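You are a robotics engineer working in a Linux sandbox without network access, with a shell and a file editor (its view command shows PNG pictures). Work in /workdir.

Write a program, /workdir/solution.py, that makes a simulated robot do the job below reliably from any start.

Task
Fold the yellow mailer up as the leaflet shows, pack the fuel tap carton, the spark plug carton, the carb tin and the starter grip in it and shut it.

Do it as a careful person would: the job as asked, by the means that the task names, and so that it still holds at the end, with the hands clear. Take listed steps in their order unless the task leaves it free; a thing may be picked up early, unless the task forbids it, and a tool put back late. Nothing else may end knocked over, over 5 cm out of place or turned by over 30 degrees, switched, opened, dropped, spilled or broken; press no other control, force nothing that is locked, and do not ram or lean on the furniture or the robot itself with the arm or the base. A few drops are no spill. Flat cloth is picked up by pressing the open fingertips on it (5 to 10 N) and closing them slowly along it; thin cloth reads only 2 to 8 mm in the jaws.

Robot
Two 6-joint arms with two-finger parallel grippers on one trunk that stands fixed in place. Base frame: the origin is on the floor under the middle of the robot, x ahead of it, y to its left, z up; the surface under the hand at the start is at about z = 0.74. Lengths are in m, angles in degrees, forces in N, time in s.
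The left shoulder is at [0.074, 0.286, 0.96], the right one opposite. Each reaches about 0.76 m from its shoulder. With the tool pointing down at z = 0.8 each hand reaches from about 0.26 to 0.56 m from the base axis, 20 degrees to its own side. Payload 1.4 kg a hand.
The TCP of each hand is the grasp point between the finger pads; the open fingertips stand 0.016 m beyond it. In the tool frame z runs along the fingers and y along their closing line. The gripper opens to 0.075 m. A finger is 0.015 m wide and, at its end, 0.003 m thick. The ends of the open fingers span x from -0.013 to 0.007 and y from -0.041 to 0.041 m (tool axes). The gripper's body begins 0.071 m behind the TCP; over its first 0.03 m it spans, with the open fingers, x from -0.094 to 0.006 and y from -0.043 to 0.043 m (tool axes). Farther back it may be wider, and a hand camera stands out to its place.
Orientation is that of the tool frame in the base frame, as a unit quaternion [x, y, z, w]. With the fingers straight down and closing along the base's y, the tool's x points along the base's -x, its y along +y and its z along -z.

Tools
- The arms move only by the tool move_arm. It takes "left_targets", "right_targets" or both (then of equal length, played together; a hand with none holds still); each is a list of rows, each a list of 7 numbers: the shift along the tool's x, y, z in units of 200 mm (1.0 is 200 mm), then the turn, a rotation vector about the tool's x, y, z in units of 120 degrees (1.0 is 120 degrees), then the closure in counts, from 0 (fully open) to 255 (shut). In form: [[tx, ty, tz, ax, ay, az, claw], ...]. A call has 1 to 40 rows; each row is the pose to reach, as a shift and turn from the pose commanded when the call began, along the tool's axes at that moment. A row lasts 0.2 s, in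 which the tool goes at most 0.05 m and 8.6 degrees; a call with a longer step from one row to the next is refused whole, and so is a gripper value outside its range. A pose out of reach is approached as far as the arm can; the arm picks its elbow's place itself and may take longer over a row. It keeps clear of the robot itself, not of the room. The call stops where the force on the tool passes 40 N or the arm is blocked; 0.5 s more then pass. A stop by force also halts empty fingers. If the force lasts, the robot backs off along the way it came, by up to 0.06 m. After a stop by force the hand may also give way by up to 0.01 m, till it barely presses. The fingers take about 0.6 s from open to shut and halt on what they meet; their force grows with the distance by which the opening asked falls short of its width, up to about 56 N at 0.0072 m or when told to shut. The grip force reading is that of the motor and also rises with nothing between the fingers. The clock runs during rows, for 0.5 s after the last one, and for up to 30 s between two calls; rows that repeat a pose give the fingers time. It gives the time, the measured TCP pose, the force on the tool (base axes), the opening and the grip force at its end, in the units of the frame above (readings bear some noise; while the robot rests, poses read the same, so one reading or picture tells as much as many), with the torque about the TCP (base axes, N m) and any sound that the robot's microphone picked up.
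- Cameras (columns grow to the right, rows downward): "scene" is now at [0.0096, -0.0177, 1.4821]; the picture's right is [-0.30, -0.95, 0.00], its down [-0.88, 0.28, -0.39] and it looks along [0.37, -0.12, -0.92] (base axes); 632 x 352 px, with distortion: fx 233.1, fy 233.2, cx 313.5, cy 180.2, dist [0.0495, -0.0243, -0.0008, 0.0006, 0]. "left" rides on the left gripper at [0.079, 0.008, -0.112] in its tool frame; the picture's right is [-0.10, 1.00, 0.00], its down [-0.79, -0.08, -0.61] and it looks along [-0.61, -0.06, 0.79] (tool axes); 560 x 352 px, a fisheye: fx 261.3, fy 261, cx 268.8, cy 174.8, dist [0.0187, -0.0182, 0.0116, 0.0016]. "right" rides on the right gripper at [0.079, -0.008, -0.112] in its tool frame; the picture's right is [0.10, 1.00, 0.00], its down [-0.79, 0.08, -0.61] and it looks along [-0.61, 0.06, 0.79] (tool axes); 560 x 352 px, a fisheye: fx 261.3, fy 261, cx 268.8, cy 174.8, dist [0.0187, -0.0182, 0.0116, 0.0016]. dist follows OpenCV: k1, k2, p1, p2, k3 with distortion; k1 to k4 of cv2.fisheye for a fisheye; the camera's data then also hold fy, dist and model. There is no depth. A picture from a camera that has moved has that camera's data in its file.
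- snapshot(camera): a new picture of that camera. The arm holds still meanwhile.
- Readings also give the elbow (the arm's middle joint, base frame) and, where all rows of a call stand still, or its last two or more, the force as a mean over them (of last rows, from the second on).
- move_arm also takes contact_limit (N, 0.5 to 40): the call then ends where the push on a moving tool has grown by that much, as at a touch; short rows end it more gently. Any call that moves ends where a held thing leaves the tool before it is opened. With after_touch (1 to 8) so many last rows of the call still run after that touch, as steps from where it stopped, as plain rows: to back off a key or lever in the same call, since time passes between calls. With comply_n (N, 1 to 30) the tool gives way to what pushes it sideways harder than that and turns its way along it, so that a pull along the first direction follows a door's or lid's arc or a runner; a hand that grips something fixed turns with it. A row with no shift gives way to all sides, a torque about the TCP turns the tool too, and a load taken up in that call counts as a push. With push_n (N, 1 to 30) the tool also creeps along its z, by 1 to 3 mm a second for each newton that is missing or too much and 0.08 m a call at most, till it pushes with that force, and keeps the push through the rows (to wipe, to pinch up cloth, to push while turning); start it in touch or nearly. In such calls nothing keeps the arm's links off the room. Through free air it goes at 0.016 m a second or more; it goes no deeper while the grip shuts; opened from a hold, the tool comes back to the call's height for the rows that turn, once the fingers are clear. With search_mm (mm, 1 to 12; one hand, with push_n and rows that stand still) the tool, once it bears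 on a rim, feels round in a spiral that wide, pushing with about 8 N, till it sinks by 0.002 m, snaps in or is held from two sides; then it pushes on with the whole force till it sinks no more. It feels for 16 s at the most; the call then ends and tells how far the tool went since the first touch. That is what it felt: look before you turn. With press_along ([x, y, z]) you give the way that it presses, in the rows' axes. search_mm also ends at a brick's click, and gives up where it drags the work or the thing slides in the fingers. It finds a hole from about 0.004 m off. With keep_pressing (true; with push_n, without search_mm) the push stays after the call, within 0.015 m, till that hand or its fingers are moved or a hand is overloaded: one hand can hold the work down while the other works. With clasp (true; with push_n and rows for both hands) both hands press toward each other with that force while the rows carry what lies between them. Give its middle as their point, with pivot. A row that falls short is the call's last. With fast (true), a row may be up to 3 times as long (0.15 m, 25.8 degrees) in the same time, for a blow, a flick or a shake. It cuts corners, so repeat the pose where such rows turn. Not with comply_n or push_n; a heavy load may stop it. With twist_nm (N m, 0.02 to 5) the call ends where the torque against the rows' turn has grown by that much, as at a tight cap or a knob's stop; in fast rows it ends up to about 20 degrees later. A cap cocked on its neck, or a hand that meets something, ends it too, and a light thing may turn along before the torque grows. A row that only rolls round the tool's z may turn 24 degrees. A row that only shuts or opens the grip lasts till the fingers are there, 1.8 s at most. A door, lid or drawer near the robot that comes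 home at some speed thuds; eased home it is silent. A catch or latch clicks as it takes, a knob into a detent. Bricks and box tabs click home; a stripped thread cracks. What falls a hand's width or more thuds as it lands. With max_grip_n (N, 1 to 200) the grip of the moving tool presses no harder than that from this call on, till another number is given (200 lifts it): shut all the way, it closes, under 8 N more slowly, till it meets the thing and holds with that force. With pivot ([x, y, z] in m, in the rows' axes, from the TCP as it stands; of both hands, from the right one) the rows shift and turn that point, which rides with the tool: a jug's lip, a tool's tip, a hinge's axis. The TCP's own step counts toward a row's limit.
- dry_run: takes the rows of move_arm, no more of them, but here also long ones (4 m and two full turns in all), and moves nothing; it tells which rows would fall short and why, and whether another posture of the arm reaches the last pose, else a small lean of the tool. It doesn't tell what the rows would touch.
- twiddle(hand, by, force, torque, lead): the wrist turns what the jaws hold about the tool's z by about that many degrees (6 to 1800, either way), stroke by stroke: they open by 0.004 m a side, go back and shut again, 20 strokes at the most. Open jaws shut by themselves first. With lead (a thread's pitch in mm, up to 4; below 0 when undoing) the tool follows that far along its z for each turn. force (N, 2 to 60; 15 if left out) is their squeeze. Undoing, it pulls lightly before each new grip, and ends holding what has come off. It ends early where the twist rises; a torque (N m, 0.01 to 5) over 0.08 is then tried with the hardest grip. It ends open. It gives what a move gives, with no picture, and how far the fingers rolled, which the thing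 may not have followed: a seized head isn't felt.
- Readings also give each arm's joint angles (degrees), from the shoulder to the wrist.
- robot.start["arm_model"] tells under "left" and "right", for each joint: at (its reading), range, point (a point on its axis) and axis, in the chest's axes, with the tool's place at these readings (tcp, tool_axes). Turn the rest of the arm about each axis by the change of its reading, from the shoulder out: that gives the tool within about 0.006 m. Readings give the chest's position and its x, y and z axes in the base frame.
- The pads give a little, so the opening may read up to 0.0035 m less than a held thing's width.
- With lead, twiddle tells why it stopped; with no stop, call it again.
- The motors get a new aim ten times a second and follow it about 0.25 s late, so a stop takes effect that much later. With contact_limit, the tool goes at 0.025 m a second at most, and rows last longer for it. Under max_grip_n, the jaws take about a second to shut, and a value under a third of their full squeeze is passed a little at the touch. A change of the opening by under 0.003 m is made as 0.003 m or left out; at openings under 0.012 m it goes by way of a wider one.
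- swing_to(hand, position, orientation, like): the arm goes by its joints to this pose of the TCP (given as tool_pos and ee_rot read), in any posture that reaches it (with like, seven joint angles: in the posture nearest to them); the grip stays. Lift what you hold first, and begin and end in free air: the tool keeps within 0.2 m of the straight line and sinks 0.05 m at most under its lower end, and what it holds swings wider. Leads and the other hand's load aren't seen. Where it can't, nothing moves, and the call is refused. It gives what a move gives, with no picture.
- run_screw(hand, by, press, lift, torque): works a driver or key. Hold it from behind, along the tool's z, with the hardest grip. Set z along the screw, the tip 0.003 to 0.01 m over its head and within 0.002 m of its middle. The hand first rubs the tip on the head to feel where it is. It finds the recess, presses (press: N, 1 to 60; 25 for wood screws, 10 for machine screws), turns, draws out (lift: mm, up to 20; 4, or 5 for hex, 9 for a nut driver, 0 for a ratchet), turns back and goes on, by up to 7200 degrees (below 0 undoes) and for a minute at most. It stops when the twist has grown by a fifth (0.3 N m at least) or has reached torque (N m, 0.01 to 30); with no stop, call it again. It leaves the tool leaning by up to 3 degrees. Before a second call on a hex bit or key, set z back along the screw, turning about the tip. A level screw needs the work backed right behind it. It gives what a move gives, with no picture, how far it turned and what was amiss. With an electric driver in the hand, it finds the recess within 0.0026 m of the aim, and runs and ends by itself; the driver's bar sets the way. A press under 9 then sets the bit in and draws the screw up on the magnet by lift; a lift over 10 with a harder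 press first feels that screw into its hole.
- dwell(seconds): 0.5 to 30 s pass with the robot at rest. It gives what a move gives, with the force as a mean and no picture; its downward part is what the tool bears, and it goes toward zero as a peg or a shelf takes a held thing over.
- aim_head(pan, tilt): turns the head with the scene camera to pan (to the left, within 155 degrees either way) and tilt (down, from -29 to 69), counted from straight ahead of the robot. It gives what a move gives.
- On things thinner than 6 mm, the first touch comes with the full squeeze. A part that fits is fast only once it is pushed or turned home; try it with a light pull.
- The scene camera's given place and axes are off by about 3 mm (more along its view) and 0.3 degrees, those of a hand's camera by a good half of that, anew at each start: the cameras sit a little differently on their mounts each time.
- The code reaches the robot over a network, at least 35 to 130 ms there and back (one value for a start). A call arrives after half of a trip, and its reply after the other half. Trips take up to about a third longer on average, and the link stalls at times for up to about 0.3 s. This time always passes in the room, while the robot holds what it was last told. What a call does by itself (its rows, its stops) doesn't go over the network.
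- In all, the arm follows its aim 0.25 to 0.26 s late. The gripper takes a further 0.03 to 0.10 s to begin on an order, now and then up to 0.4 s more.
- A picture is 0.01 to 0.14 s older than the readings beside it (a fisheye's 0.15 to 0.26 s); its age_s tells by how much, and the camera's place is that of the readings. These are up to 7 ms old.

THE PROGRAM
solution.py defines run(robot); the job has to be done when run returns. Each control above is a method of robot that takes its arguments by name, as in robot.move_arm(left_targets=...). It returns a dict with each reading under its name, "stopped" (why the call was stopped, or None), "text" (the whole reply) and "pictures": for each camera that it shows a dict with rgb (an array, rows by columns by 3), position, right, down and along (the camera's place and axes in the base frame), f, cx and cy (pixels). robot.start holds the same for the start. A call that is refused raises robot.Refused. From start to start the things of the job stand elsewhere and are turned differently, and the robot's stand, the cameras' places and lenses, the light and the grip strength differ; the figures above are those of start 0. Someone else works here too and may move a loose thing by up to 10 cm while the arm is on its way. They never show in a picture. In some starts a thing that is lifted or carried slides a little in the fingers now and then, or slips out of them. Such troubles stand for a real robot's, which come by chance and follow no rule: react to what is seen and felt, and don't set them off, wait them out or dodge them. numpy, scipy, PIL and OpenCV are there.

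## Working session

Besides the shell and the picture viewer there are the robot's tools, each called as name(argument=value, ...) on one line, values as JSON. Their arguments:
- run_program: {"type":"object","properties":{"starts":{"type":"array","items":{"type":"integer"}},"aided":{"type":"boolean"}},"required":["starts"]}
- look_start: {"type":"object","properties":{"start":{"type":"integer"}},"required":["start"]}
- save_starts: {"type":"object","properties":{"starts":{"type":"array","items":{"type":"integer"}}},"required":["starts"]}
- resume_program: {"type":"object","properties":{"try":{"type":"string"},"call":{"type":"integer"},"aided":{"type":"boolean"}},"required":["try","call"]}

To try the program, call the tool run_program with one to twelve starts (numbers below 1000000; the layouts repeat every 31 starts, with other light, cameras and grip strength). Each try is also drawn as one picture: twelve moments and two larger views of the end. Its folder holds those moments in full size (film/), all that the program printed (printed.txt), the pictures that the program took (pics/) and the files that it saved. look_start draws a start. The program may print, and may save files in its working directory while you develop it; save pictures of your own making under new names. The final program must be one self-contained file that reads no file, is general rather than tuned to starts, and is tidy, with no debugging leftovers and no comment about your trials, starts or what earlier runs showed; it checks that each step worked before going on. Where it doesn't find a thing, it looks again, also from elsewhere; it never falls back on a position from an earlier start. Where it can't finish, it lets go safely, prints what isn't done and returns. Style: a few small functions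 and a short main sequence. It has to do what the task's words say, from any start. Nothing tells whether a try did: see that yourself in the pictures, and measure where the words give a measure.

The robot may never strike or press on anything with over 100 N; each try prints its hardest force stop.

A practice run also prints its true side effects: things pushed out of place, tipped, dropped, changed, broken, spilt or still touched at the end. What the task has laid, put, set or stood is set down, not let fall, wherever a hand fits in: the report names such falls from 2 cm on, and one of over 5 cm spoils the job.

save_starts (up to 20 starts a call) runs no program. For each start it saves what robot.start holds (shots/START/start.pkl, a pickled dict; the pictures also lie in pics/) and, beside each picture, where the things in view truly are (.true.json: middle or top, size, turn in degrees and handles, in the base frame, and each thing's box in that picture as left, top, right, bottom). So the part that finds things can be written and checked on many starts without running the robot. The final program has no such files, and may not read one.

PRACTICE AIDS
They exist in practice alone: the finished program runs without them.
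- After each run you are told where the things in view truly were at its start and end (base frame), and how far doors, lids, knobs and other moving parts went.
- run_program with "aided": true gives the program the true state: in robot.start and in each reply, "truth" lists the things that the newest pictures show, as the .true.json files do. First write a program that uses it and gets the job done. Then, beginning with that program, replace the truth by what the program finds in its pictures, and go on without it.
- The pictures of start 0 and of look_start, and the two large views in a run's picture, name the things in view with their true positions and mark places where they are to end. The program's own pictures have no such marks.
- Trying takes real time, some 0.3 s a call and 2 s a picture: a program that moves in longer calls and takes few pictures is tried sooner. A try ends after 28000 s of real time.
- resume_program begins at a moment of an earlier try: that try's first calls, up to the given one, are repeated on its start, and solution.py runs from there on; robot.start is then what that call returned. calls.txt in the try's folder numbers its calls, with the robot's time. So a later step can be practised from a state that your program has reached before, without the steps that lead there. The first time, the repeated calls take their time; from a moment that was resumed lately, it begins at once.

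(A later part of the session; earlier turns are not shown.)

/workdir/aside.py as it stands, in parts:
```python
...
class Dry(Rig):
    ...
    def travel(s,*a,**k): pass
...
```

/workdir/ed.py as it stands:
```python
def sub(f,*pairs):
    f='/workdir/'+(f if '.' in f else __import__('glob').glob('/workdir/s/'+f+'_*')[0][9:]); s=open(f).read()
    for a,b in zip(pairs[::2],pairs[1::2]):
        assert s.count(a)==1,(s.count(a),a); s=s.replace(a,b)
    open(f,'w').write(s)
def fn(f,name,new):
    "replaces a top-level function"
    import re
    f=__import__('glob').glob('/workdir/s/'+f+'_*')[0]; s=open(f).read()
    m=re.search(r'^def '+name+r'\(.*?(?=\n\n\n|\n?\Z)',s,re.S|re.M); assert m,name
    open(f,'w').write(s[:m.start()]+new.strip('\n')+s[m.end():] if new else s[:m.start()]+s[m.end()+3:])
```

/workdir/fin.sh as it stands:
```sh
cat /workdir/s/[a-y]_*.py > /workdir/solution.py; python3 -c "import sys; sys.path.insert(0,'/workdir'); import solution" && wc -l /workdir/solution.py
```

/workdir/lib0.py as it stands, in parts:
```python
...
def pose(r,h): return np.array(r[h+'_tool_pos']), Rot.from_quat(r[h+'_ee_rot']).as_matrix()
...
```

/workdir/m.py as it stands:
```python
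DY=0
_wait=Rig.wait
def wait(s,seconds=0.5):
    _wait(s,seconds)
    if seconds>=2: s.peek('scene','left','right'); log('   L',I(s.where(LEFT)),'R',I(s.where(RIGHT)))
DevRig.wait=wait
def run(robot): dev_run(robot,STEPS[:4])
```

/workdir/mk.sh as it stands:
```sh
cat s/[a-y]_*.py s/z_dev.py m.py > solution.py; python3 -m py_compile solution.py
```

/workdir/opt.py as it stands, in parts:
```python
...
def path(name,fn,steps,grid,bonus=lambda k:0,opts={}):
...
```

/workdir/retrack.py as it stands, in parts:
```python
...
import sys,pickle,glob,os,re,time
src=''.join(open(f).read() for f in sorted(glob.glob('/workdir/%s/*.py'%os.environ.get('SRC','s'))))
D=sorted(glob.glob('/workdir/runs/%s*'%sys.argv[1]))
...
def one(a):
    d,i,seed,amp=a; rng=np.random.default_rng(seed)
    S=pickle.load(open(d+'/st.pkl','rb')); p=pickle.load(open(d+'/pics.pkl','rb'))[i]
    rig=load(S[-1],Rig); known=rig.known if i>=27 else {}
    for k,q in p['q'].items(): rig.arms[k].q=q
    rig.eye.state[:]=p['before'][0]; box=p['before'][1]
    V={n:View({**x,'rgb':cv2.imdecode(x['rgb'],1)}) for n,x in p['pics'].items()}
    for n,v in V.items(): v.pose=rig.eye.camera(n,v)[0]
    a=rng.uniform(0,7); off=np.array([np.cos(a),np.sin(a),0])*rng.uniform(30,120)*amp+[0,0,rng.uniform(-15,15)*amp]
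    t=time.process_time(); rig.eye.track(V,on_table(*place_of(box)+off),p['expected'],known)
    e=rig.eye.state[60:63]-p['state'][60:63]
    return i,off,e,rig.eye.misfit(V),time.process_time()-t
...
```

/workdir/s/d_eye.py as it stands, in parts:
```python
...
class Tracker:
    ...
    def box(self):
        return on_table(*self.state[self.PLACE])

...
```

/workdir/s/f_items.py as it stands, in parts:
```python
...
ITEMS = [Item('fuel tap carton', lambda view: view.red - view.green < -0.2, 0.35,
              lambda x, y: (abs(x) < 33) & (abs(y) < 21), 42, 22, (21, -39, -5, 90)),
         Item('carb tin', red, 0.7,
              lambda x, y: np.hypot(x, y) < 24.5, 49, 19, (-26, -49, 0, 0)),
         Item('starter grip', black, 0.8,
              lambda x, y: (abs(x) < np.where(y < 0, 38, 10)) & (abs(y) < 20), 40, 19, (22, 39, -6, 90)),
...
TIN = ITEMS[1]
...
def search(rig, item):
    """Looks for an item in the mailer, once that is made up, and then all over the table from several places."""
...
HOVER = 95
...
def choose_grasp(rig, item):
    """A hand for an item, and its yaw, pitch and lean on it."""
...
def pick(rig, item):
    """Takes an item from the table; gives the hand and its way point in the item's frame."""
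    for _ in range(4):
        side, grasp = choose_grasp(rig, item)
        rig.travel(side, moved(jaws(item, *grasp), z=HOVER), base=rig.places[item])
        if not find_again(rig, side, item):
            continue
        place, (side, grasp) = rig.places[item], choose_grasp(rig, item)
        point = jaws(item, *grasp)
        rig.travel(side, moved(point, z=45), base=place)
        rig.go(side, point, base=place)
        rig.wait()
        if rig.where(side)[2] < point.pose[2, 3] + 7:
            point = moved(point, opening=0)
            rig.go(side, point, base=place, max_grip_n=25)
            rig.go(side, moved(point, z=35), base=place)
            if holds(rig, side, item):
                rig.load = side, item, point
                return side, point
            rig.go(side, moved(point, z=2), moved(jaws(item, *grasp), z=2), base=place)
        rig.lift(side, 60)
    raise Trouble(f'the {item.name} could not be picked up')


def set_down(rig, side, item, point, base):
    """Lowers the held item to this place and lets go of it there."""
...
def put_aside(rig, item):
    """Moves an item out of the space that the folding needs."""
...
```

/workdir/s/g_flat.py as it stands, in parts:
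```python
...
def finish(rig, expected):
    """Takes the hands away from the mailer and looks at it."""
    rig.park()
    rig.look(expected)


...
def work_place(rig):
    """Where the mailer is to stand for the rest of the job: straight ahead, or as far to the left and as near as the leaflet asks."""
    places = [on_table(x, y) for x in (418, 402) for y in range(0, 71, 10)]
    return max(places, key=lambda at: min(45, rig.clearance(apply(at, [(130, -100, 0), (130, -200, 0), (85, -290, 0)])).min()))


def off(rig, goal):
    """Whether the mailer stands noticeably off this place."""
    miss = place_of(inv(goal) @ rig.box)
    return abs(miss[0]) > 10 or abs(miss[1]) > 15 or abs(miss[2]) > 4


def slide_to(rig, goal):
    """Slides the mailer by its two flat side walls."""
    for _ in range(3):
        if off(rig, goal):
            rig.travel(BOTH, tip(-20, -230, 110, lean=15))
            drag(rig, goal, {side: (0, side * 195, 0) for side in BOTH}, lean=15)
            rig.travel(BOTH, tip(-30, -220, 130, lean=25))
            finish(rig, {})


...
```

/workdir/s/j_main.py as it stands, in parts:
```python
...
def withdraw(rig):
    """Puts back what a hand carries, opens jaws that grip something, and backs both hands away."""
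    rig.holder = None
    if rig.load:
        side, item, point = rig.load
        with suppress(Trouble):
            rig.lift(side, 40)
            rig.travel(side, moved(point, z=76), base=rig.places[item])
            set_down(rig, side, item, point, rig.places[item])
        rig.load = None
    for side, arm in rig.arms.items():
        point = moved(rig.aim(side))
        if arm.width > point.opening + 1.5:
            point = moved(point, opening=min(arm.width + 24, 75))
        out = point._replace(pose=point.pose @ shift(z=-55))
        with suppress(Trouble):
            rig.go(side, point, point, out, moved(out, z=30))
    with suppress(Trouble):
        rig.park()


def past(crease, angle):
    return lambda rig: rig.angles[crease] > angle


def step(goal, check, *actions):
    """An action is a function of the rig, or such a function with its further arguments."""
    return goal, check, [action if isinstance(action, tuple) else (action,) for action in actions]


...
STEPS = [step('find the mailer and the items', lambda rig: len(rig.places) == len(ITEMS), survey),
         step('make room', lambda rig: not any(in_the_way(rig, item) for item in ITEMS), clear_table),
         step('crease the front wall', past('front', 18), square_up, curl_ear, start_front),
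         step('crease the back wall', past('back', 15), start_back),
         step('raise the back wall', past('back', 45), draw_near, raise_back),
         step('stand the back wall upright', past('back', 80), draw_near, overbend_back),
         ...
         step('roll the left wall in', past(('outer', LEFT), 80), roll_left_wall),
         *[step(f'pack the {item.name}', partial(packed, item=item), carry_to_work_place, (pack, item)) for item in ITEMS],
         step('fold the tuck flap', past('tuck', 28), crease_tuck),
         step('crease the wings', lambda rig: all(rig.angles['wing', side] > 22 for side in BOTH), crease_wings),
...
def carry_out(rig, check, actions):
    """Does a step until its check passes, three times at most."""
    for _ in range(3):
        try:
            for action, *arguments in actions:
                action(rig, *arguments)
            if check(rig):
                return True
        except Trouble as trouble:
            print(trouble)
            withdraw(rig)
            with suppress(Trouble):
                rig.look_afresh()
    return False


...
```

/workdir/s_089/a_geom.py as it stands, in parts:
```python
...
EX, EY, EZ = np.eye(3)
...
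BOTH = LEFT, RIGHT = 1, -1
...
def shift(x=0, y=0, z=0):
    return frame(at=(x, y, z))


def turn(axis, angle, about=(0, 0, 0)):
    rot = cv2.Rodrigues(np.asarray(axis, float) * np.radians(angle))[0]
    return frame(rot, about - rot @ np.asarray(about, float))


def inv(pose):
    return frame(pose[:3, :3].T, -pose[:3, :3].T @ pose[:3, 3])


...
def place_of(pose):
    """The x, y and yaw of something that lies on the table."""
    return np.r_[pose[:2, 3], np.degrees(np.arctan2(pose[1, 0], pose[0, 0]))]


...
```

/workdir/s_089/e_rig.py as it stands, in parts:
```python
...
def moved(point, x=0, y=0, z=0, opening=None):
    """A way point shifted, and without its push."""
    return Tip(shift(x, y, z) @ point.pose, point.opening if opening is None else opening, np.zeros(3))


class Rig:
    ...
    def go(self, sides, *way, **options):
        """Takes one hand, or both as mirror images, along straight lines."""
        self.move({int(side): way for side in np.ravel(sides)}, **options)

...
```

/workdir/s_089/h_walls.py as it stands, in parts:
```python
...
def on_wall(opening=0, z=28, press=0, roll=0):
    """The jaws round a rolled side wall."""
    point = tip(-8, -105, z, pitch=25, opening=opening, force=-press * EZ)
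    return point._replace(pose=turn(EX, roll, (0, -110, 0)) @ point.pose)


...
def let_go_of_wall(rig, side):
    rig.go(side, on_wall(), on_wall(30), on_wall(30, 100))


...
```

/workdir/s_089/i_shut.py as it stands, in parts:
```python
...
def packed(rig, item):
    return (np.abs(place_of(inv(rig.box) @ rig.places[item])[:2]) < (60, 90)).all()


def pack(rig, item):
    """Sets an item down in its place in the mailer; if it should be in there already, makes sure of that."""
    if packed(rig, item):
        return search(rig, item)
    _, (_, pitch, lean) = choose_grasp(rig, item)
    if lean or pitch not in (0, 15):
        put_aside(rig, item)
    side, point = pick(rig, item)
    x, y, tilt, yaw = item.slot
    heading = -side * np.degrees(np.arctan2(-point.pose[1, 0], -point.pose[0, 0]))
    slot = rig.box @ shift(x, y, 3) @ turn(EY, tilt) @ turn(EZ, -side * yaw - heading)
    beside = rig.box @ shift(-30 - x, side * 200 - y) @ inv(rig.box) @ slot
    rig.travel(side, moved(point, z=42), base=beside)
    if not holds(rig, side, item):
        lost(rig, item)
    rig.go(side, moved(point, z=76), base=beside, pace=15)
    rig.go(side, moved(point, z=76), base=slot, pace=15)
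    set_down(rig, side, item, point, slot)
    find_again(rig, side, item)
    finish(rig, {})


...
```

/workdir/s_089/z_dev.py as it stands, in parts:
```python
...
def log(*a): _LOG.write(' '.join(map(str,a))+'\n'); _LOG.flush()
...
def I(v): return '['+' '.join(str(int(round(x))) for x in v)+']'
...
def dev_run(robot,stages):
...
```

```bash
cd /workdir; export OMP_NUM_THREADS=1 OPENBLAS_NUM_THREADS=1; sed -i "s/known=rig.known if i>=27 else {}/known=dict(rig.known) if i>=27 else {'front':91} if abs(p['state'][63]-91)<0.2 else {}/" retrack.py; python3 retrack.py 088 300 0
cat > /tmp/e.py <<'E'
import sys; sys.path.insert(0,'/workdir')
from ed import *
sub('i','''    if packed(rig, item):
        return search(rig, item)
''','''    if packed(rig, item):
        search(rig, item)
    if packed(rig, item):
        return
''',
'''    rig.go(side, moved(point, z=76), base=beside, pace=15)
    rig.go(side, moved(point, z=76), base=slot, pace=15)
''','''    rig.go(side, moved(point, z=HOVER), base=beside, pace=15)
    rig.go(side, moved(point, z=HOVER), base=slot, pace=15)
''')
sub('j','rig.travel(side, moved(point, z=76), base=rig.places[item])','rig.travel(side, moved(point, z=HOVER), base=rig.places[item])')
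E
python3 /tmp/e.py; python3 dry.py 088 14 14 18 v | cut -c1-170 | head -60
```

```text
1 bad of 300 time 0.7 1.8 misfit [ 4.7  8.  13.6]
26 [0 0 0] [2 1 0] 0.03
#### 088_start62 [449 34 -1]
== 14 pack the fuel tap carton
  L[-8 -105 31] R[-8 -105 31] 13  R:Ri=-1f@10 L:Li=-1f@10 R:RFe=-1f@10 L:LFe=-1f@10 L:Lt=-1f@10 R:Rt=-1f@10 L:Lo=-1f@10 R:Ro=-0f@10 L:LBe=2f@10 R:RBe=2f@10
  L[-8 -105 28] R[-8 -105 28] 10  R:Ri=-1f@9 L:Li=-1f@9 L:Lw=-1f@0 R:Rt=-1f@8 L:Lt=-1f@8 L:LFe=-1f@8 R:RFe=-1f@8 L:Lo=-1f@0 R:Ro=-1f@2 L:LBe=-1f@0 L:lid=-1f@0 R:RBe=-1f@0
  L[-8 -105 100] R[-8 -105 100] 12  R:Ri=-1f@0 L:Li=-1f@0 L:LFe=-1f@0 R:RFe=-1f@0 R:Rt=-1f@0 L:Lt=-1f@0 L:Lo=-1f@0 R:Ro=-0f@0 L:LBe=2f@0 R:RBe=2f@0
  R[21 -37 6] 4  R:tuck=9w@3 R:lid=9w@3
  R[21 -37 6] 1  R:tuck=9w@0 R:lid=9w@0
  R[12 -37 101] 8  R:tuck=12w@0
== 15 pack the carb tin
== 16 pack the starter grip
  L[20 -37 22] 7  L:tuck=10w@6
  L[21 -37 6] 4  L:tuck=5w@3 L:lid=6w@3
  L[21 -37 6] 1  L:tuck=5w@0 L:lid=6w@0
  L[12 -37 101] 8  L:tuck=9w@0
== 17 pack the spark plug carton
#### 088_start63 [452 2 -1]
== 14 pack the fuel tap carton
  L[-8 -105 31] R[-8 -105 31] 12  R:Ri=-1f@10 L:Li=-1f@10 R:RFe=-1f@10 L:LFe=-1f@10 L:Lt=-1f@10 R:Rt=-1f@10 L:Lo=-1f@11 R:Ro=-1f@10 L:LBe=2f@10 R:RBe=2f@10
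  L[-8 -105 28] R[-8 -105 28] 11  L:Li=-1f@0 L:Lw=-1f@0 R:Ri=-1f@10 R:RFe=-1f@10 L:LFe=-1f@8 R:Ro=-1f@4 L:lid=-1f@0 L:Lt=-1f@10 R:Rt=-1f@10 R:RBe=-1f@6 R:lid=-1f@0 L:LBe=
  L[-8 -105 100] R[-8 -105 100] 12  R:Ri=-1f@0 L:Li=-1f@0 R:RFe=-1f@0 L:LFe=-1f@0 L:Lt=-1f@0 R:Rt=-1f@0 L:Lo=-1f@0 R:Ro=-1f@0 R:RBe=2f@0 L:LBe=2f@0
  R[19 -37 22] 7  R:tuck=8w@6
  R[21 -37 6] 4  R:tuck=4w@3 R:lid=4w@3
  R[21 -37 6] 1  R:tuck=4w@0 R:lid=4w@0
  R[12 -37 101] 8  R:tuck=7w@0 R:lid=10w@0
== 15 pack the carb tin
== 16 pack the starter grip
  L[20 -37 22] 7  L:tuck=12w@6
  L[21 -37 6] 4  L:tuck=7w@3 L:lid=8w@3
  L[21 -37 6] 1  L:tuck=7w@0 L:lid=8w@0
  L[12 -37 101] 8  L:tuck=11w@0
== 17 pack the spark plug carton
#### 088_start65 [454 4 -2]
== 14 pack the fuel tap carton
  L[-8 -105 31] R[-8 -105 31] 12  L:Li=-1f@10 R:Ri=-1f@10 R:RFe=-1f@10 L:LFe=-1f@10 L:Lt=-1f@10 R:Rt=-1f@10 R:Ro=-1f@11 L:Lo=-1f@10 R:RBe=2f@10 L:LBe=2f@10
  L[-8 -105 28] R[-8 -105 28] 11  L:Lo=-1f@0 R:Ro=-1f@2 R:Ri=-1f@0 R:lid=-1f@0 L:Li=-1f@0 R:RFe=-1f@8 L:LFe=-1f@8 L:Lw=-1f@0 R:Rt=-1f@0 L:Lt=-1f@10 L:LBe=-1f@0 R:RBe=-1f@
  L[-8 -105 100] R[-8 -105 100] 11  L:Li=-1f@0 R:Ri=-1f@0 R:RFe=-1f@0 L:LFe=-1f@0 R:Rt=-1f@0 L:Lt=-1f@0 L:Lo=-1f@0 R:Ro=-1f@0 L:LBe=2f@0 R:RBe=2f@0
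  R[19 -37 22] 7  R:tuck=8w@6
  R[21 -37 6] 4  R:tuck=3w@3 R:lid=4w@3
  R[21 -37 6] 1  R:tuck=3w@0 R:lid=4w@0
  R[12 -37 101] 8  R:tuck=7w@0 R:lid=10w@0
== 15 pack the carb tin
== 16 pack the starter grip
  L[20 -37 22] 7  L:tuck=10w@6
  L[21 -37 6] 4  L:tuck=6w@3 L:lid=6w@3
  L[21 -37 6] 1  L:tuck=6w@0 L:lid=6w@0
  L[12 -37 101] 8  L:tuck=9w@0
== 17 pack the spark plug carton
#### 088_start66 [450 53 -2]
== 14 pack the fuel tap carton
  L[-8 -105 31] R[-8 -105 31] 13  R:Ri=-1f@10 L:Li=-1f@10 R:RFe=-1f@10 L:LFe=-1f@10 L:Lt=-1f@10 R:Rt=-1f@10 L:Lo=-1f@10 R:Ro=-0f@10 R:RBe=2f@10 L:LBe=2f@10
  L[-8 -105 28] R[-8 -105 28] 11  L:Li=-1f@2 L:Lo=-1f@0 R:Ro=-1f@0 R:Ri=-1f@10 L:Lw=-1f@2 R:RFe=-1f@8 L:LFe=-1f@8 R:Rt=-1f@10 L:Lt=-1f@10 L:lid=-1f@0 R:RBe=-1f@6 L:LBe=-1
  L[-8 -105 100] R[-8 -105 100] 12  R:Ri=-1f@0 L:Li=-1f@0 R:RFe=-1f@0 L:LFe=-1f@0 R:Rt=-1f@0 L:Lt=-1f@0 L:Lo=-1f@0 R:Ro=-0f@0 L:LBe=2f@0 R:RBe=2f@0
  R[21 -37 6] 4  R:tuck=10w@3 R:lid=10w@3
  R[21 -37 6] 1  R:tuck=10w@0 R:lid=10w@0
== 15 pack the carb tin
== 16 pack the starter grip
  L[20 -37 22] 7  L:tuck=7w@6
  L[21 -37 6] 4  L:tuck=3w@3 L:lid=4w@3
  L[21 -37 6] 1  L:tuck=3w@0 L:lid=4w@0
  L[12 -37 101] 8  L:tuck=6w@0 L:lid=11w@0
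```

```bash
cd /workdir; diff -u s_089/i_shut.py s/i_shut.py; diff -u s_089/j_main.py s/j_main.py; diff s_089/d_eye.py s/d_eye.py | head -40; ls runs | tail -5
```

```text
--- s_089/i_shut.py	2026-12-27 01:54:09.971059672 +0000
+++ s/i_shut.py	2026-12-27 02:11:39.924364460 +0000
@@ -9,7 +9,9 @@
 def pack(rig, item):
     """Sets an item down in its place in the mailer; if it should be in there already, makes sure of that."""
     if packed(rig, item):
-        return search(rig, item)
+        search(rig, item)
+    if packed(rig, item):
+        return
     _, (_, pitch, lean) = choose_grasp(rig, item)
     if lean or pitch not in (0, 15):
         put_aside(rig, item)
@@ -21,8 +23,8 @@
     rig.travel(side, moved(point, z=42), base=beside)
     if not holds(rig, side, item):
         lost(rig, item)
-    rig.go(side, moved(point, z=76), base=beside, pace=15)
-    rig.go(side, moved(point, z=76), base=slot, pace=15)
+    rig.go(side, moved(point, z=HOVER), base=beside, pace=15)
+    rig.go(side, moved(point, z=HOVER), base=slot, pace=15)
     set_down(rig, side, item, point, slot)
     find_again(rig, side, item)
     finish(rig, {})
--- s_089/j_main.py	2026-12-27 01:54:09.971087982 +0000
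+++ s/j_main.py	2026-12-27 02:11:39.924648570 +0000
@@ -9,7 +9,7 @@
         side, item, point = rig.load
         with suppress(Trouble):
             rig.lift(side, 40)
-            rig.travel(side, moved(point, z=76), base=rig.places[item])
+            rig.travel(side, moved(point, z=HOVER), base=rig.places[item])
             set_down(rig, side, item, point, rig.places[item])
         rig.load = None
     for side, arm in rig.arms.items():
@@ -35,7 +35,7 @@
 NAME = {LEFT: 'left', RIGHT: 'right'}
 STEPS = [step('find the mailer and the items', lambda rig: len(rig.places) == len(ITEMS), survey),
          step('make room', lambda rig: not any(in_the_way(rig, item) for item in ITEMS), clear_table),
-         step('crease the front wall', past('front', 18), square_up, bend_ear, start_front),
+         step('crease the front wall', past('front', 18), square_up, curl_ear, start_front),
          step('crease the back wall', past('back', 15), start_back),
          step('raise the back wall', past('back', 45), draw_near, raise_back),
          step('stand the back wall upright', past('back', 80), draw_near, overbend_back),
15c15
<         self.vote = (np.clip(5 * self.yellow, -1, 1) * (self.warm & ~self.black))[::2, ::2]
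---
>         self.vote = (np.clip(5 * self.yellow, -1, 1) * (self.warm & ~self.black & (self.red - self.green < 0.8)))[::2, ::2]
208c208
<         if self.misfit(views) > 0.08:
---
>         if self.misfit(views) > 0.05 or np.abs(self.state[self.PLACE] - place_of(box)).max() > 15:
210,211c210,213
<             self.state[self.ANGLES] = angles
<             self.find(views['scene'])
---
>             self.state[self.ANGLES], self.state[self.PLACE] = angles, place_of(box)
>             for step, count in ((36, 4), (12, 2), (4, 2)):
>                 moves = np.array(list(itertools.product(range(-count, count + 1), range(-count, count + 1), range(-2, 3))))
>                 self.scan(views, self.PLACE, self.state[self.PLACE] + moves * (step, step, step / 3), np.zeros(1))
213c215
<             if self.score(views) < 1.05 * score:
---
>             if self.score(views) < 1.01 * score:
090_start2039
091_start2023
091_start2039
091_start57
091_start66
```

```bash
cd /workdir; for f in $(grep -l -E "slipped|left the tool" runs/0[78]*/log.txt); do echo "## $f: $(awk '/^== /{s=$2+1} /slipped|left the tool/{printf "[%d]%s |",s,substr($0,1,70)}' $f | tr -s ' ' | cut -c1-300)"; done; grep -l slipped runs/*/printed.txt
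```

```text
## runs/071_start0/log.txt: [11] TEXT 312 stopped in row 6 (right hand): the held thing left the too |
## runs/071_start14/log.txt: [11] TEXT 333 stopped in row 6 (right hand): the held thing left the too |[13] TEXT 423 stopped in row 6 (left hand): the held thing left the tool |[22] TEXT 575 stopped in row 33 (right hand): the held thing left the to |[22] TEXT 586 stopped in row 15 (right hand): the held thing left the to |[22]
## runs/071_start17/log.txt: [11] TEXT 313 stopped in row 6 (right hand): the held thing left the too |
## runs/071_start3/log.txt: [1] TEXT 78 stopped in row 5 (left hand): the held thing left the tool; |[11] TEXT 317 stopped in row 2 (right hand): the held thing left the too |[11] . swing 318 0.7 stopped (right hand): the held thing left the tool; |[11] TEXT 318 stopped (right hand): the held thing left the tool; the co |[11] 
## runs/071_start4/log.txt: [11] TEXT 338 stopped in row 6 (right hand): the held thing left the too |
## runs/071_start5/log.txt: [11] TEXT 324 stopped in row 6 (right hand): the held thing left the too |[11] . swing 325 0.8 stopped (right hand): the held thing left the tool; |[11] TEXT 325 stopped (right hand): the held thing left the tool; the co |
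## runs/071_start6/log.txt: [11] TEXT 324 stopped in row 6 (right hand): the held thing left the too |[13] TEXT 390 stopped in row 13 (left hand): the held thing left the too |[13] TEXT 394 stopped in row 6 (left hand): the held thing left the tool |
## runs/075_start0/log.txt: [0] TEXT 407 stopped in row 7 (left hand): the held thing left the tool |
## runs/076_start0/log.txt: [14] TEXT 414 stopped in row 12 (left hand): the held thing left the too |
## runs/077_start0/log.txt: [14] TEXT 401 stopped in row 2 (left hand): the held thing left the tool |
## runs/079_start14/log.txt: [23] TEXT 582 stopped in row 21 (right hand): the held thing left the to |
## runs/080_start1/log.txt: [1] TEXT 80 stopped in row 1 (left hand): the held thing left the tool; |[1] SAY the spark plug carton slipped out of the fingers |
## runs/080_start10/log.txt: [1] TEXT 65 stopped in row 1 (right hand): the held thing left the tool |[1] SAY the fuel tap carton slipped out of the fingers |
## runs/080_start12/log.txt: [11] TEXT 310 stopped in row 2 (right hand): the held thing left the too |
## runs/080_start13/log.txt: [17] TEXT 500 stopped in row 5 (left hand): the held thing left the tool |
## runs/080_start15/log.txt: [14] TEXT 391 stopped in row 2 (left hand): the held thing left the tool |
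## runs/080_start2/log.txt: [11] TEXT 371 stopped in row 3 (right hand): the held thing left the too |[11] TEXT 382 stopped in row 3 (right hand): the held thing left the too |[11] TEXT 437 stopped in row 4 (right hand): the held thing left the too |
## runs/080_start3/log.txt: [15] TEXT 421 stopped in row 8 (right hand): the held thing left the too |[15] SAY the fuel tap carton slipped out of the fingers |
## runs/080_start5/log.txt: [14] TEXT 398 stopped in row 2 (left hand): the held thing left the tool |[14] TEXT 402 stopped in row 8 (left hand): the held thing left the tool |
## runs/080_start7/log.txt: [11] TEXT 339 stopped in row 3 (right hand): the held thing left the too |[23] TEXT 570 stopped in row 19 (right hand): the held thing left the to |
## runs/084_start0/log.txt: [14] TEXT 401 stopped in row 2 (left hand): the held thing left the tool |[14] TEXT 405 stopped in row 2 (left hand): the held thing left the tool |[18] TEXT 496 stopped in row 8 (left hand): the held thing left the tool |[18] SAY the spark plug carton slipped out of the fingers |
## runs/084_start10/log.txt: [17] TEXT 477 stopped in row 11 (left hand): the held thing left the too |[17] SAY the starter grip slipped out of the fingers |[18] TEXT 533 stopped in row 5 (left hand): the held thing left the tool |
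## runs/084_start14/log.txt: [23] TEXT 591 stopped in row 21 (right hand): the held thing left the to |
## runs/084_start16/log.txt: [14] TEXT 367 stopped in row 2 (left hand): the held thing left the tool |
## runs/084_start17/log.txt: [17] TEXT 483 stopped in row 15 (left hand): the held thing left the too |[17] SAY the starter grip slipped out of the fingers |
## runs/084_start2/log.txt: [1] TEXT 93 stopped in row 5 (left hand): the held thing left the tool; |
## runs/084_start20/log.txt: [1] TEXT 64 stopped in row 4 (left hand): the held thing left the tool; |[1] SAY the spark plug carton slipped out of the fingers |
## runs/084_start6/log.txt: [11] TEXT 339 stopped in row 2 (right hand): the held thing left the too |[23] TEXT 576 stopped in row 8 (right hand): the held thing left the too |
## runs/085_start55/log.txt: [16] TEXT 443 stopped in row 8 (right hand): the held thing left the too |[16] SAY the carb tin slipped out of the fingers |
## runs/085_start57/log.txt: [1] TEXT 96 stopped in row 1 (left hand): the held thing left the tool; |[1] SAY the spark plug carton slipped out of the fingers |
## runs/088_start62/log.txt: [11] TEXT 337 stopped in row 2 (right hand): the held thing left the too |
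## runs/088_start67/log.txt: [11] TEXT 337 stopped in row 2 (right hand): the held thing left the too |[13] TEXT 403 stopped in row 2 (left hand): the held thing left the tool |
## runs/088_start86/log.txt: [11] TEXT 326 stopped in row 2 (right hand): the held thing left the too |
## runs/088_start87/log.txt: [11] TEXT 355 stopped in row 2 (right hand): the held thing left the too |[13] TEXT 424 stopped in row 2 (left hand): the held thing left the tool |[13] TEXT 428 stopped in row 9 (left hand): the held thing left the tool |
runs/087_start1010/printed.txt
runs/089_start2032/printed.txt
```

```bash
cd /workdir; for r in 080_start3 084_start0 084_start10 084_start17 085_start55 080_start13; do echo "## $r"; n=$(grep -n -E "left the tool" runs/$r/log.txt | awk -F: '{print $1}' | while read l; do sed -n "$((l+1)),$((l+14))p" runs/$r/log.txt | grep -q "slipped" && echo $l; done | head -1); [ -n "$n" ] && sed -n "$((n-3)),$((n+16))p" runs/$r/log.txt | grep -v swing | sed 's/; the commanded pose.*//' | tr -s ' ' | tr '\n' '|' | cut -c1-700; echo; done
```

```text
## 080_start3
 . 417 R [2 0 5] e [2 1 2] w 74| . 419 R [2 0 5] e [1 1 1] w 41| . 420 R [2 0 40] e [-2 2 -2] w 41| TEXT 421 stopped in row 8 (right hand): the held thing left the tool| spot 445 fuel 0.74 [376 -352 30] err[2 3 0]| SAY the fuel tap carton slipped out of the fingers| . 446 L [-117 -335 235] e [-1 0 -1] w 0| . 447 R [-117 -334 235] e [-1 0 -1] w 0| look26 c452 [415 0 0] err[0 -1 0] mis0.03 lid=-9/-11| spot 455 fuel 0.85 [377 -348 30] err[0 0 0]| . 457 R [2 0 5] e [1 0 2] w 74| . 459 R [2 0 5] e [0 0 1] w 41| . 460 R [2 0 40] e [-4 1 -3] w 41| . 462 R [2 0 81] e [-2 -3 -4] w 41| . 463 R [2 0 81] e [-1 0 0] w 41| . 464 R [2 0 19] e [0 2 3] w 41| . 465 R [2 0 5] e [-1 2 5] w 41| . 466 R [2 0 5] e

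## 084_start0
 . 492 L [-2 0 5] e [2 -1 2] w 56| . 494 L [-2 0 5] e [-1 -1 0] w 24| . 495 L [-2 0 40] e [-3 0 -5] w 24| TEXT 496 stopped in row 8 (left hand): the held thing left the tool| spot 519 spark 0.47 [396 275 84] err[-10 -5 -13]| SAY the spark plug carton slipped out of the fingers| . 520 L [-114 -295 235] e [-1 -1 -1] w 0| . 521 R [-115 -374 235] e [-1 -1 -1] w 0| look28 c526 [413 41 0] err[0 1 0] mis0.07 lid=-10/-10| spot 529 spark 0.78 [400 269 99] err[-4 -2 2]| . 531 L [-2 0 5] e [2 0 2] w 57| . 533 L [-2 0 5] e [1 0 0] w 24| . 534 L [-2 0 40] e [-3 0 -3] w 24| . 536 L [-2 0 81] e [-2 -1 -3] w 24| . 537 L [-2 0 81] e [-2 -1 0] w 24| . 538 L [-2 0 19] e [1 0 0] w 24| . 539 L [-2 0 5] e [1 0 4]

## 084_start10
 . 473 L [2 0 5] e [1 0 2] w 72| . 475 L [2 0 5] e [-1 1 0] w 40| . 476 L [2 0 40] e [-3 1 -2] w 39| TEXT 477 stopped in row 11 (left hand): the held thing left the tool| spot 501 start 0.77 [376 348 -42] err[2 1 1]| SAY the starter grip slipped out of the fingers| . 502 L [-118 -336 235] e [0 -1 -2] w 1| . 503 R [-114 -334 235] e [0 0 -1] w 1| look26 c508 [414 -2 0] err[0 -2 0] mis0.07 lid=-7/-9| spot 511 start 0.86 [376 349 -45] err[2 1 -2]| . 513 L [2 0 5] e [1 -1 1] w 72| . 515 L [2 0 5] e [-1 0 0] w 39| . 516 L [2 0 40] e [-3 0 -3] w 39| . 518 L [2 0 81] e [-3 -1 -4] w 39| . 519 L [2 0 81] e [-1 -1 0] w 39| . 520 L [2 0 19] e [0 0 2] w 39| . 521 L [2 0 5] e [0 0 5] w 39| . 522 L [2 0 5]

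## 084_start17
 . 479 L [2 0 5] e [1 1 2] w 72| . 481 L [2 0 5] e [0 1 1] w 39| . 482 L [2 0 40] e [-2 2 -2] w 39| TEXT 483 stopped in row 15 (left hand): the held thing left the tool| spot 507 start 0.78 [414 278 108] err[0 -3 -2]| SAY the starter grip slipped out of the fingers| . 508 L [-117 -325 235] e [0 -1 -2] w 0| . 509 R [-115 -344 235] e [-1 0 -1] w 1| look28 c514 [415 10 0] err[-1 0 -1] mis0.05 lid=-10/-10| spot 517 start 0.86 [412 276 111] err[-2 -1 1]| . 519 L [-2 0 5] e [2 0 12] w 72| . 521 L [-3 -264 65] e [-1 -1 -2] w 72| spot 524 start 0.87 [360 276 108] err[-1 0 0]| spot 527 start 0.87 [360 276 108] err[-1 0 0]| . 529 L [-2 0 5] e [2 0 1] w 72| . 531 L [-2 0 5] e [0 0 0] w 39| . 532 L [-2 

## 085_start55
 . 439 R [2 0 5] e [0 0 4] w 75| . 441 R [2 0 5] e [-1 0 2] w 47| . 442 R [2 0 40] e [-2 0 -4] w 47| TEXT 443 stopped in row 8 (right hand): the held thing left the tool| spot 467 carb 0.81 [419 -293 0] err[1 2 74]| SAY the carb tin slipped out of the fingers| . 468 L [-116 -304 235] e [-1 0 -2] w 0| . 469 R [-115 -365 235] e [0 1 -3] w 0| look27 c474 [415 31 0] err[1 0 0] mis0.04 lid=-8/-9| spot 477 carb 0.88 [421 -294 0] err[2 4 74]| . 479 R [2 0 5] e [1 1 3] w 75| . 481 R [2 0 5] e [0 0 2] w 47| . 482 R [2 0 40] e [-3 0 -3] w 47| . 484 R [2 0 81] e [-1 -1 -3] w 47| . 485 R [2 0 81] e [-1 -1 0] w 47| . 486 R [2 0 19] e [1 0 1] w 47| . 487 R [2 0 5] e [0 1 6] w 47| . 488 R [2 0 5] e [0 0 3]

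## 080_start13
```

```bash
cd /workdir; cat > /tmp/e.py <<'E'
import sys; sys.path.insert(0,'/workdir')
from ed import *
fn('h','carry_to_work_place','''
def carry(rig, goal):
    """Moves the made-up mailer by its two side walls."""
    rig.travel(BOTH, on_wall(30, 100))
    rig.go(BOTH, on_wall(30), on_wall(), on_wall(), on_wall(z=31), max_grip_n=20)
    rig.box = goal
    rig.go(BOTH, on_wall(z=31), on_wall(press=2), pace=5)
    let_go_of_wall(rig, BOTH)
    finish(rig, {})


def carry_to_work_place(rig):
    goal = work_place(rig) @ shift(-5)
    if off(rig, goal):
        carry(rig, goal)
''')
sub('i','''def pack(rig, item):
    """Sets an item down in its place in the mailer; if it should be in there already, makes sure of that."""
    if packed(rig, item):
        search(rig, item)
    if packed(rig, item):
        return
    _, (_, pitch, lean) = choose_grasp(rig, item)
    if lean or pitch not in (0, 15):
        put_aside(rig, item)
''','''def lay_out(rig, item):
    """Makes sure that an item can be taken with an upright hand, and that the mailer stands ready for it."""
    x, y, _ = place_of(inv(rig.box) @ rig.places[item])
    crowded = abs(x) < 125 and abs(y) < 175
    if crowded:
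        carry(rig, rig.box @ shift(y=-np.sign(y) * 75))
    _, (_, pitch, lean) = choose_grasp(rig, item)
    if crowded or lean or pitch not in (0, 15):
        put_aside(rig, item)
    carry_to_work_place(rig)


def pack(rig, item):
    """Sets an item down in its place in the mailer; if it should be in there already, makes sure of that."""
    if packed(rig, item):
        search(rig, item)
    if packed(rig, item):
        return
    lay_out(rig, item)
''')
sub('j',"partial(packed, item=item), carry_to_work_place, (pack, item))","partial(packed, item=item), (pack, item))",
"step('fold the tuck flap', past('tuck', 28), crease_tuck)","step('fold the tuck flap', past('tuck', 28), carry_to_work_place, crease_tuck)",
'three times at most','four times at most','for _ in range(3):','for _ in range(4):')
E
python3 /tmp/e.py; cat > m.py <<'E'
FROM='088'
def spoil(rig,item):
    "puts the item against the mailer"
    if getattr(rig,'spoilt',0): return
    rig.spoilt=1
    side,point=pick(rig,item); heading=-side*np.degrees(np.arctan2(-point.pose[1,0],-point.pose[0,0]))
    at=rig.box@shift(-10,side*(175 if item is TIN else 165))@turn(EZ,-heading)
    rig.travel(side,moved(point,z=40),base=at); set_down(rig,side,item,point,at); finish(rig,{})
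    carry(rig,rig.box@shift(y=side*44)); search(rig,item)
    log('SPOILT',I(place_of(inv(rig.box)@rig.places[item])))
for k in (15,17):
    g,c,a=STEPS[k]; it=ITEMS[k-14]
    STEPS[k]=(g,c,[(lambda rig,it=it,k=k:(setattr(rig,'spoilt',getattr(rig,'last',0)==k),setattr(rig,'last',k),spoil(rig,it)),)]+a)
def run(robot): dev_run(robot,STEPS[:18])
E
sh mk.sh; grep "^== 14" runs/088_start66/log.txt runs/088_start63/log.txt; grep -h "^edge" runs/088_start66/log.txt runs/088_start63/log.txt
```

```text
runs/088_start66/log.txt:== 14 pack the fuel tap carton c488 t972
runs/088_start63/log.txt:== 14 pack the fuel tap carton c468 t998
edge 191 work [418 50 0]
edge 275 work [418 0 0]
```

resume_program(try="088_start63", call=468, aided=true)

```text
start 63: the program ran to its end; ended at 1332 s after 198 calls; force stops 0; side effects: none; picture: runs/092_start63/film.png
truly, at the start (base frame, m): yellow mailer middle [0.438, -0.121, 0.741], turned -61.0 degrees; fuel tap carton middle [0.428, -0.42, 0.751], turned 70.0 degrees; yellow mailer inside top [0.441, -0.119, 0.743], turned -61.0 degrees; spark plug carton middle [0.565, 0.249, 0.751], turned 67.0 degrees; carb tin middle [0.675, -0.349, 0.749], turned 90.0 degrees; starter grip middle [0.436, 0.194, 0.749], turned -48.0 degrees; yellow mailer front wall middle [0.352, -0.168, 0.741], turned to 0.0 degrees (shut 90.0, open 0.0); yellow mailer left front ear middle [0.288, -0.049, 0.741], turned to -0.0 degrees (shut 90.0, open 0.0); yellow mailer right front ear middle [0.417, -0.286, 0.741], turned to -0.0 degrees (shut 90.0, open 0.0); yellow mailer left outer wall middle [0.371, 0.002, 0.741], turned to 0.0 degrees (shut 90.0, open 0.0); yellow mailer left wall top middle [0.354, 0.033, 0.741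], turned to 0.0 degrees (shut 90.0, open 0.0); yellow mailer left inner wall middle [0.338, 0.063, 0.741], turned to 0.0 degrees (shut 90.0, open 0.0); yellow mailer right outer wall middle [0.505, -0.244, 0.741], turned to 0.0 degrees (shut 90.0, open 0.0); yellow mailer back wall middle [0.524, -0.074, 0.741], turned to -0.0 degrees (shut 90.0, open 0.0); yellow mailer right wall top middle [0.521, -0.275, 0.741], turned to 0.0 degrees (shut 90.0, open 0.0); yellow mailer left back ear middle [0.458, 0.044, 0.741], turned to 0.0 degrees (shut 90.0, open 0.0)
truly, at the end (base frame, m): yellow mailer middle [0.411, -0.007, 0.741], turned -90.0 degrees; fuel tap carton middle [0.429, -0.045, 0.754], turned 91.0 degrees; yellow mailer inside top [0.415, -0.007, 0.743], turned -90.0 degrees; spark plug carton middle [0.385, 0.02, 0.754], turned -90.0 degrees; carb tin middle [0.382, -0.055, 0.752], turned 90.0 degrees; starter grip middle [0.43, 0.031, 0.752], turned -90.0 degrees; yellow mailer left wall top middle [0.41, 0.099, 0.805], turned to 82.6 degrees (shut 90.0, open 0.0); yellow mailer left lid wing middle [0.485, 0.114, 0.871], turned to 6.2 degrees (shut 90.0, open 0.0); yellow mailer right wall top middle [0.412, -0.112, 0.805], turned to 83.6 degrees (shut 90.0, open 0.0); yellow mailer right lid wing middle [0.489, -0.127, 0.87], turned to 1.2 degrees (shut 90.0, open 0.0); yellow mailer left outer wall middle [0.41, 0.102, 0.773], turned to 89.6 degrees (shut 90.0, open 0.0); yellow mailer right outer wall middle [0.412, -0.115, 0.773], turned to 89.6 degrees (shut 90.0, open 0.0); yellow mailer left inner wall middle [0.41, 0.095, 0.774], turned to 96.7 degrees (shut 90.0, open 0.0); yellow mailer right inner wall middle [0.412, -0.108, 0.774], turned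 to 95.7 degrees (shut 90.0, open 0.0); yellow mailer front wall middle [0.344, -0.007, 0.773], turned to 89.5 degrees (shut 90.0, open 0.0); yellow mailer lid middle [0.488, -0.006, 0.869], turned to -8.6 degrees (shut 90.0, open 0.0)
truly, parts that move: yellow mailer front wall turns from 90 (shut) to 0 (open) degrees: 0 at the start, -0.1 to 92 on the way, 89.5 at the end; yellow mailer left front ear turns from 90 (shut) to 0 (open) degrees: -0 at the start, -0 to 168.1 on the way, 89.6 at the end; yellow mailer right front ear turns from 90 (shut) to 0 (open) degrees: -0 at the start, -0 to 171.9 on the way, 89.8 at the end; yellow mailer left outer wall turns from 90 (shut) to 0 (open) degrees: 0 at the start, -7.2 to 90.5 on the way, 89.6 at the end; yellow mailer left wall top turns from 90 (shut) to 0 (open) degrees: 0 at the start, -0.2 to 99.3 on the way, 82.6 at the end; yellow mailer left inner wall turns from 90 (shut) to 0 (open) degrees: 0 at the start, 0 to 111.4 on the way, 96.7 at the end; yellow mailer right outer wall turns from 90 (shut) to 0 (open) degrees: 0 at the start, 0 to 90.8 on the way, 89.6 at the end; yellow mailer back wall turns from 90 (shut) to 0 (open) degrees: -0 at the start, -3.6 to 146.3 on the way, 89.5 at the end
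```

```bash
cd /workdir; grep -v -E '^  \. ' runs/092_start63/log.txt | tr -s ' ' | tr '\n' '|' | cut -c1-2500; echo; sh fin.sh; cp solution.py sol_093.py
```

```text
resume dt 0.0| spot 471 carb 0.88 [328 -456 0] err[-1 -5 -89]| look0 c486 [414 -2 0] err[0 -2 1] mis0.04| look1 c495 [413 -44 0] err[0 -1 1] mis0.03| spot 498 carb 0.00 | spot 498 carb 0.00 | spot 501 carb 0.00 | spot 501 carb 0.83 [403 -176 0] err[1 -3 -89]|SPOILT [-10 -132 0]| look2 c510 [413 27 0] err[-1 -2 0] mis0.03| spot 513 carb 0.87 [404 -177 0] err[1 -4 -89]| spot 525 carb 0.87 [336 -456 0] err[-1 -5 -89]| look3 c534 [412 1 0] err[0 -1 1] mis0.03| spot 537 carb 0.87 [335 -457 0] err[-2 -5 -89]| spot 551 carb 0.64 [392 -48 0] err[-2 -10 -89]| look4 c556 [412 0 0] err[0 -2 1] mis0.04|== 15 pack the carb tin c557 t1147| spot 560 start 0.82 [450 456 180] err[-5 1 1]| spot 574 start 0.73 [431 37 90] err[2 0 1]| look5 c579 [412 1 0] err[0 -1 1] mis0.04|== 16 pack the starter grip c580 t1181| spot 583 spark 0.83 [334 455 180] err[-2 -1 1]| look6 c598 [412 1 0] err[0 -1 1] mis0.04| look7 c607 [412 40 0] err[0 -3 1] mis0.05| spot 610 spark 0.00 | spot 610 spark 0.86 [399 165 180] err[-1 -1 1]|SPOILT [-13 125 180]| look8 c619 [410 -32 0] err[1 -1 0] mis0.04| spot 622 spark 0.83 [401 164 180] err[2 -1 1]| spot 634 spark 0.83 [336 455 180] err[-1 -2 0]| look9 c643 [412 -5 0] err[0 -1 1] mis0.05| spot 646 spark 0.83 [335 456 3] err[-3 -1 3]| spot 660 spark 0.82 [387 16 -90] err[7 1 1]| look10 c665 [412 -5 0] err[0 -1 1] mis0.06|== 17 pack the spark plug carton c666 t1332|

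1663 /workdir/solution.py
```

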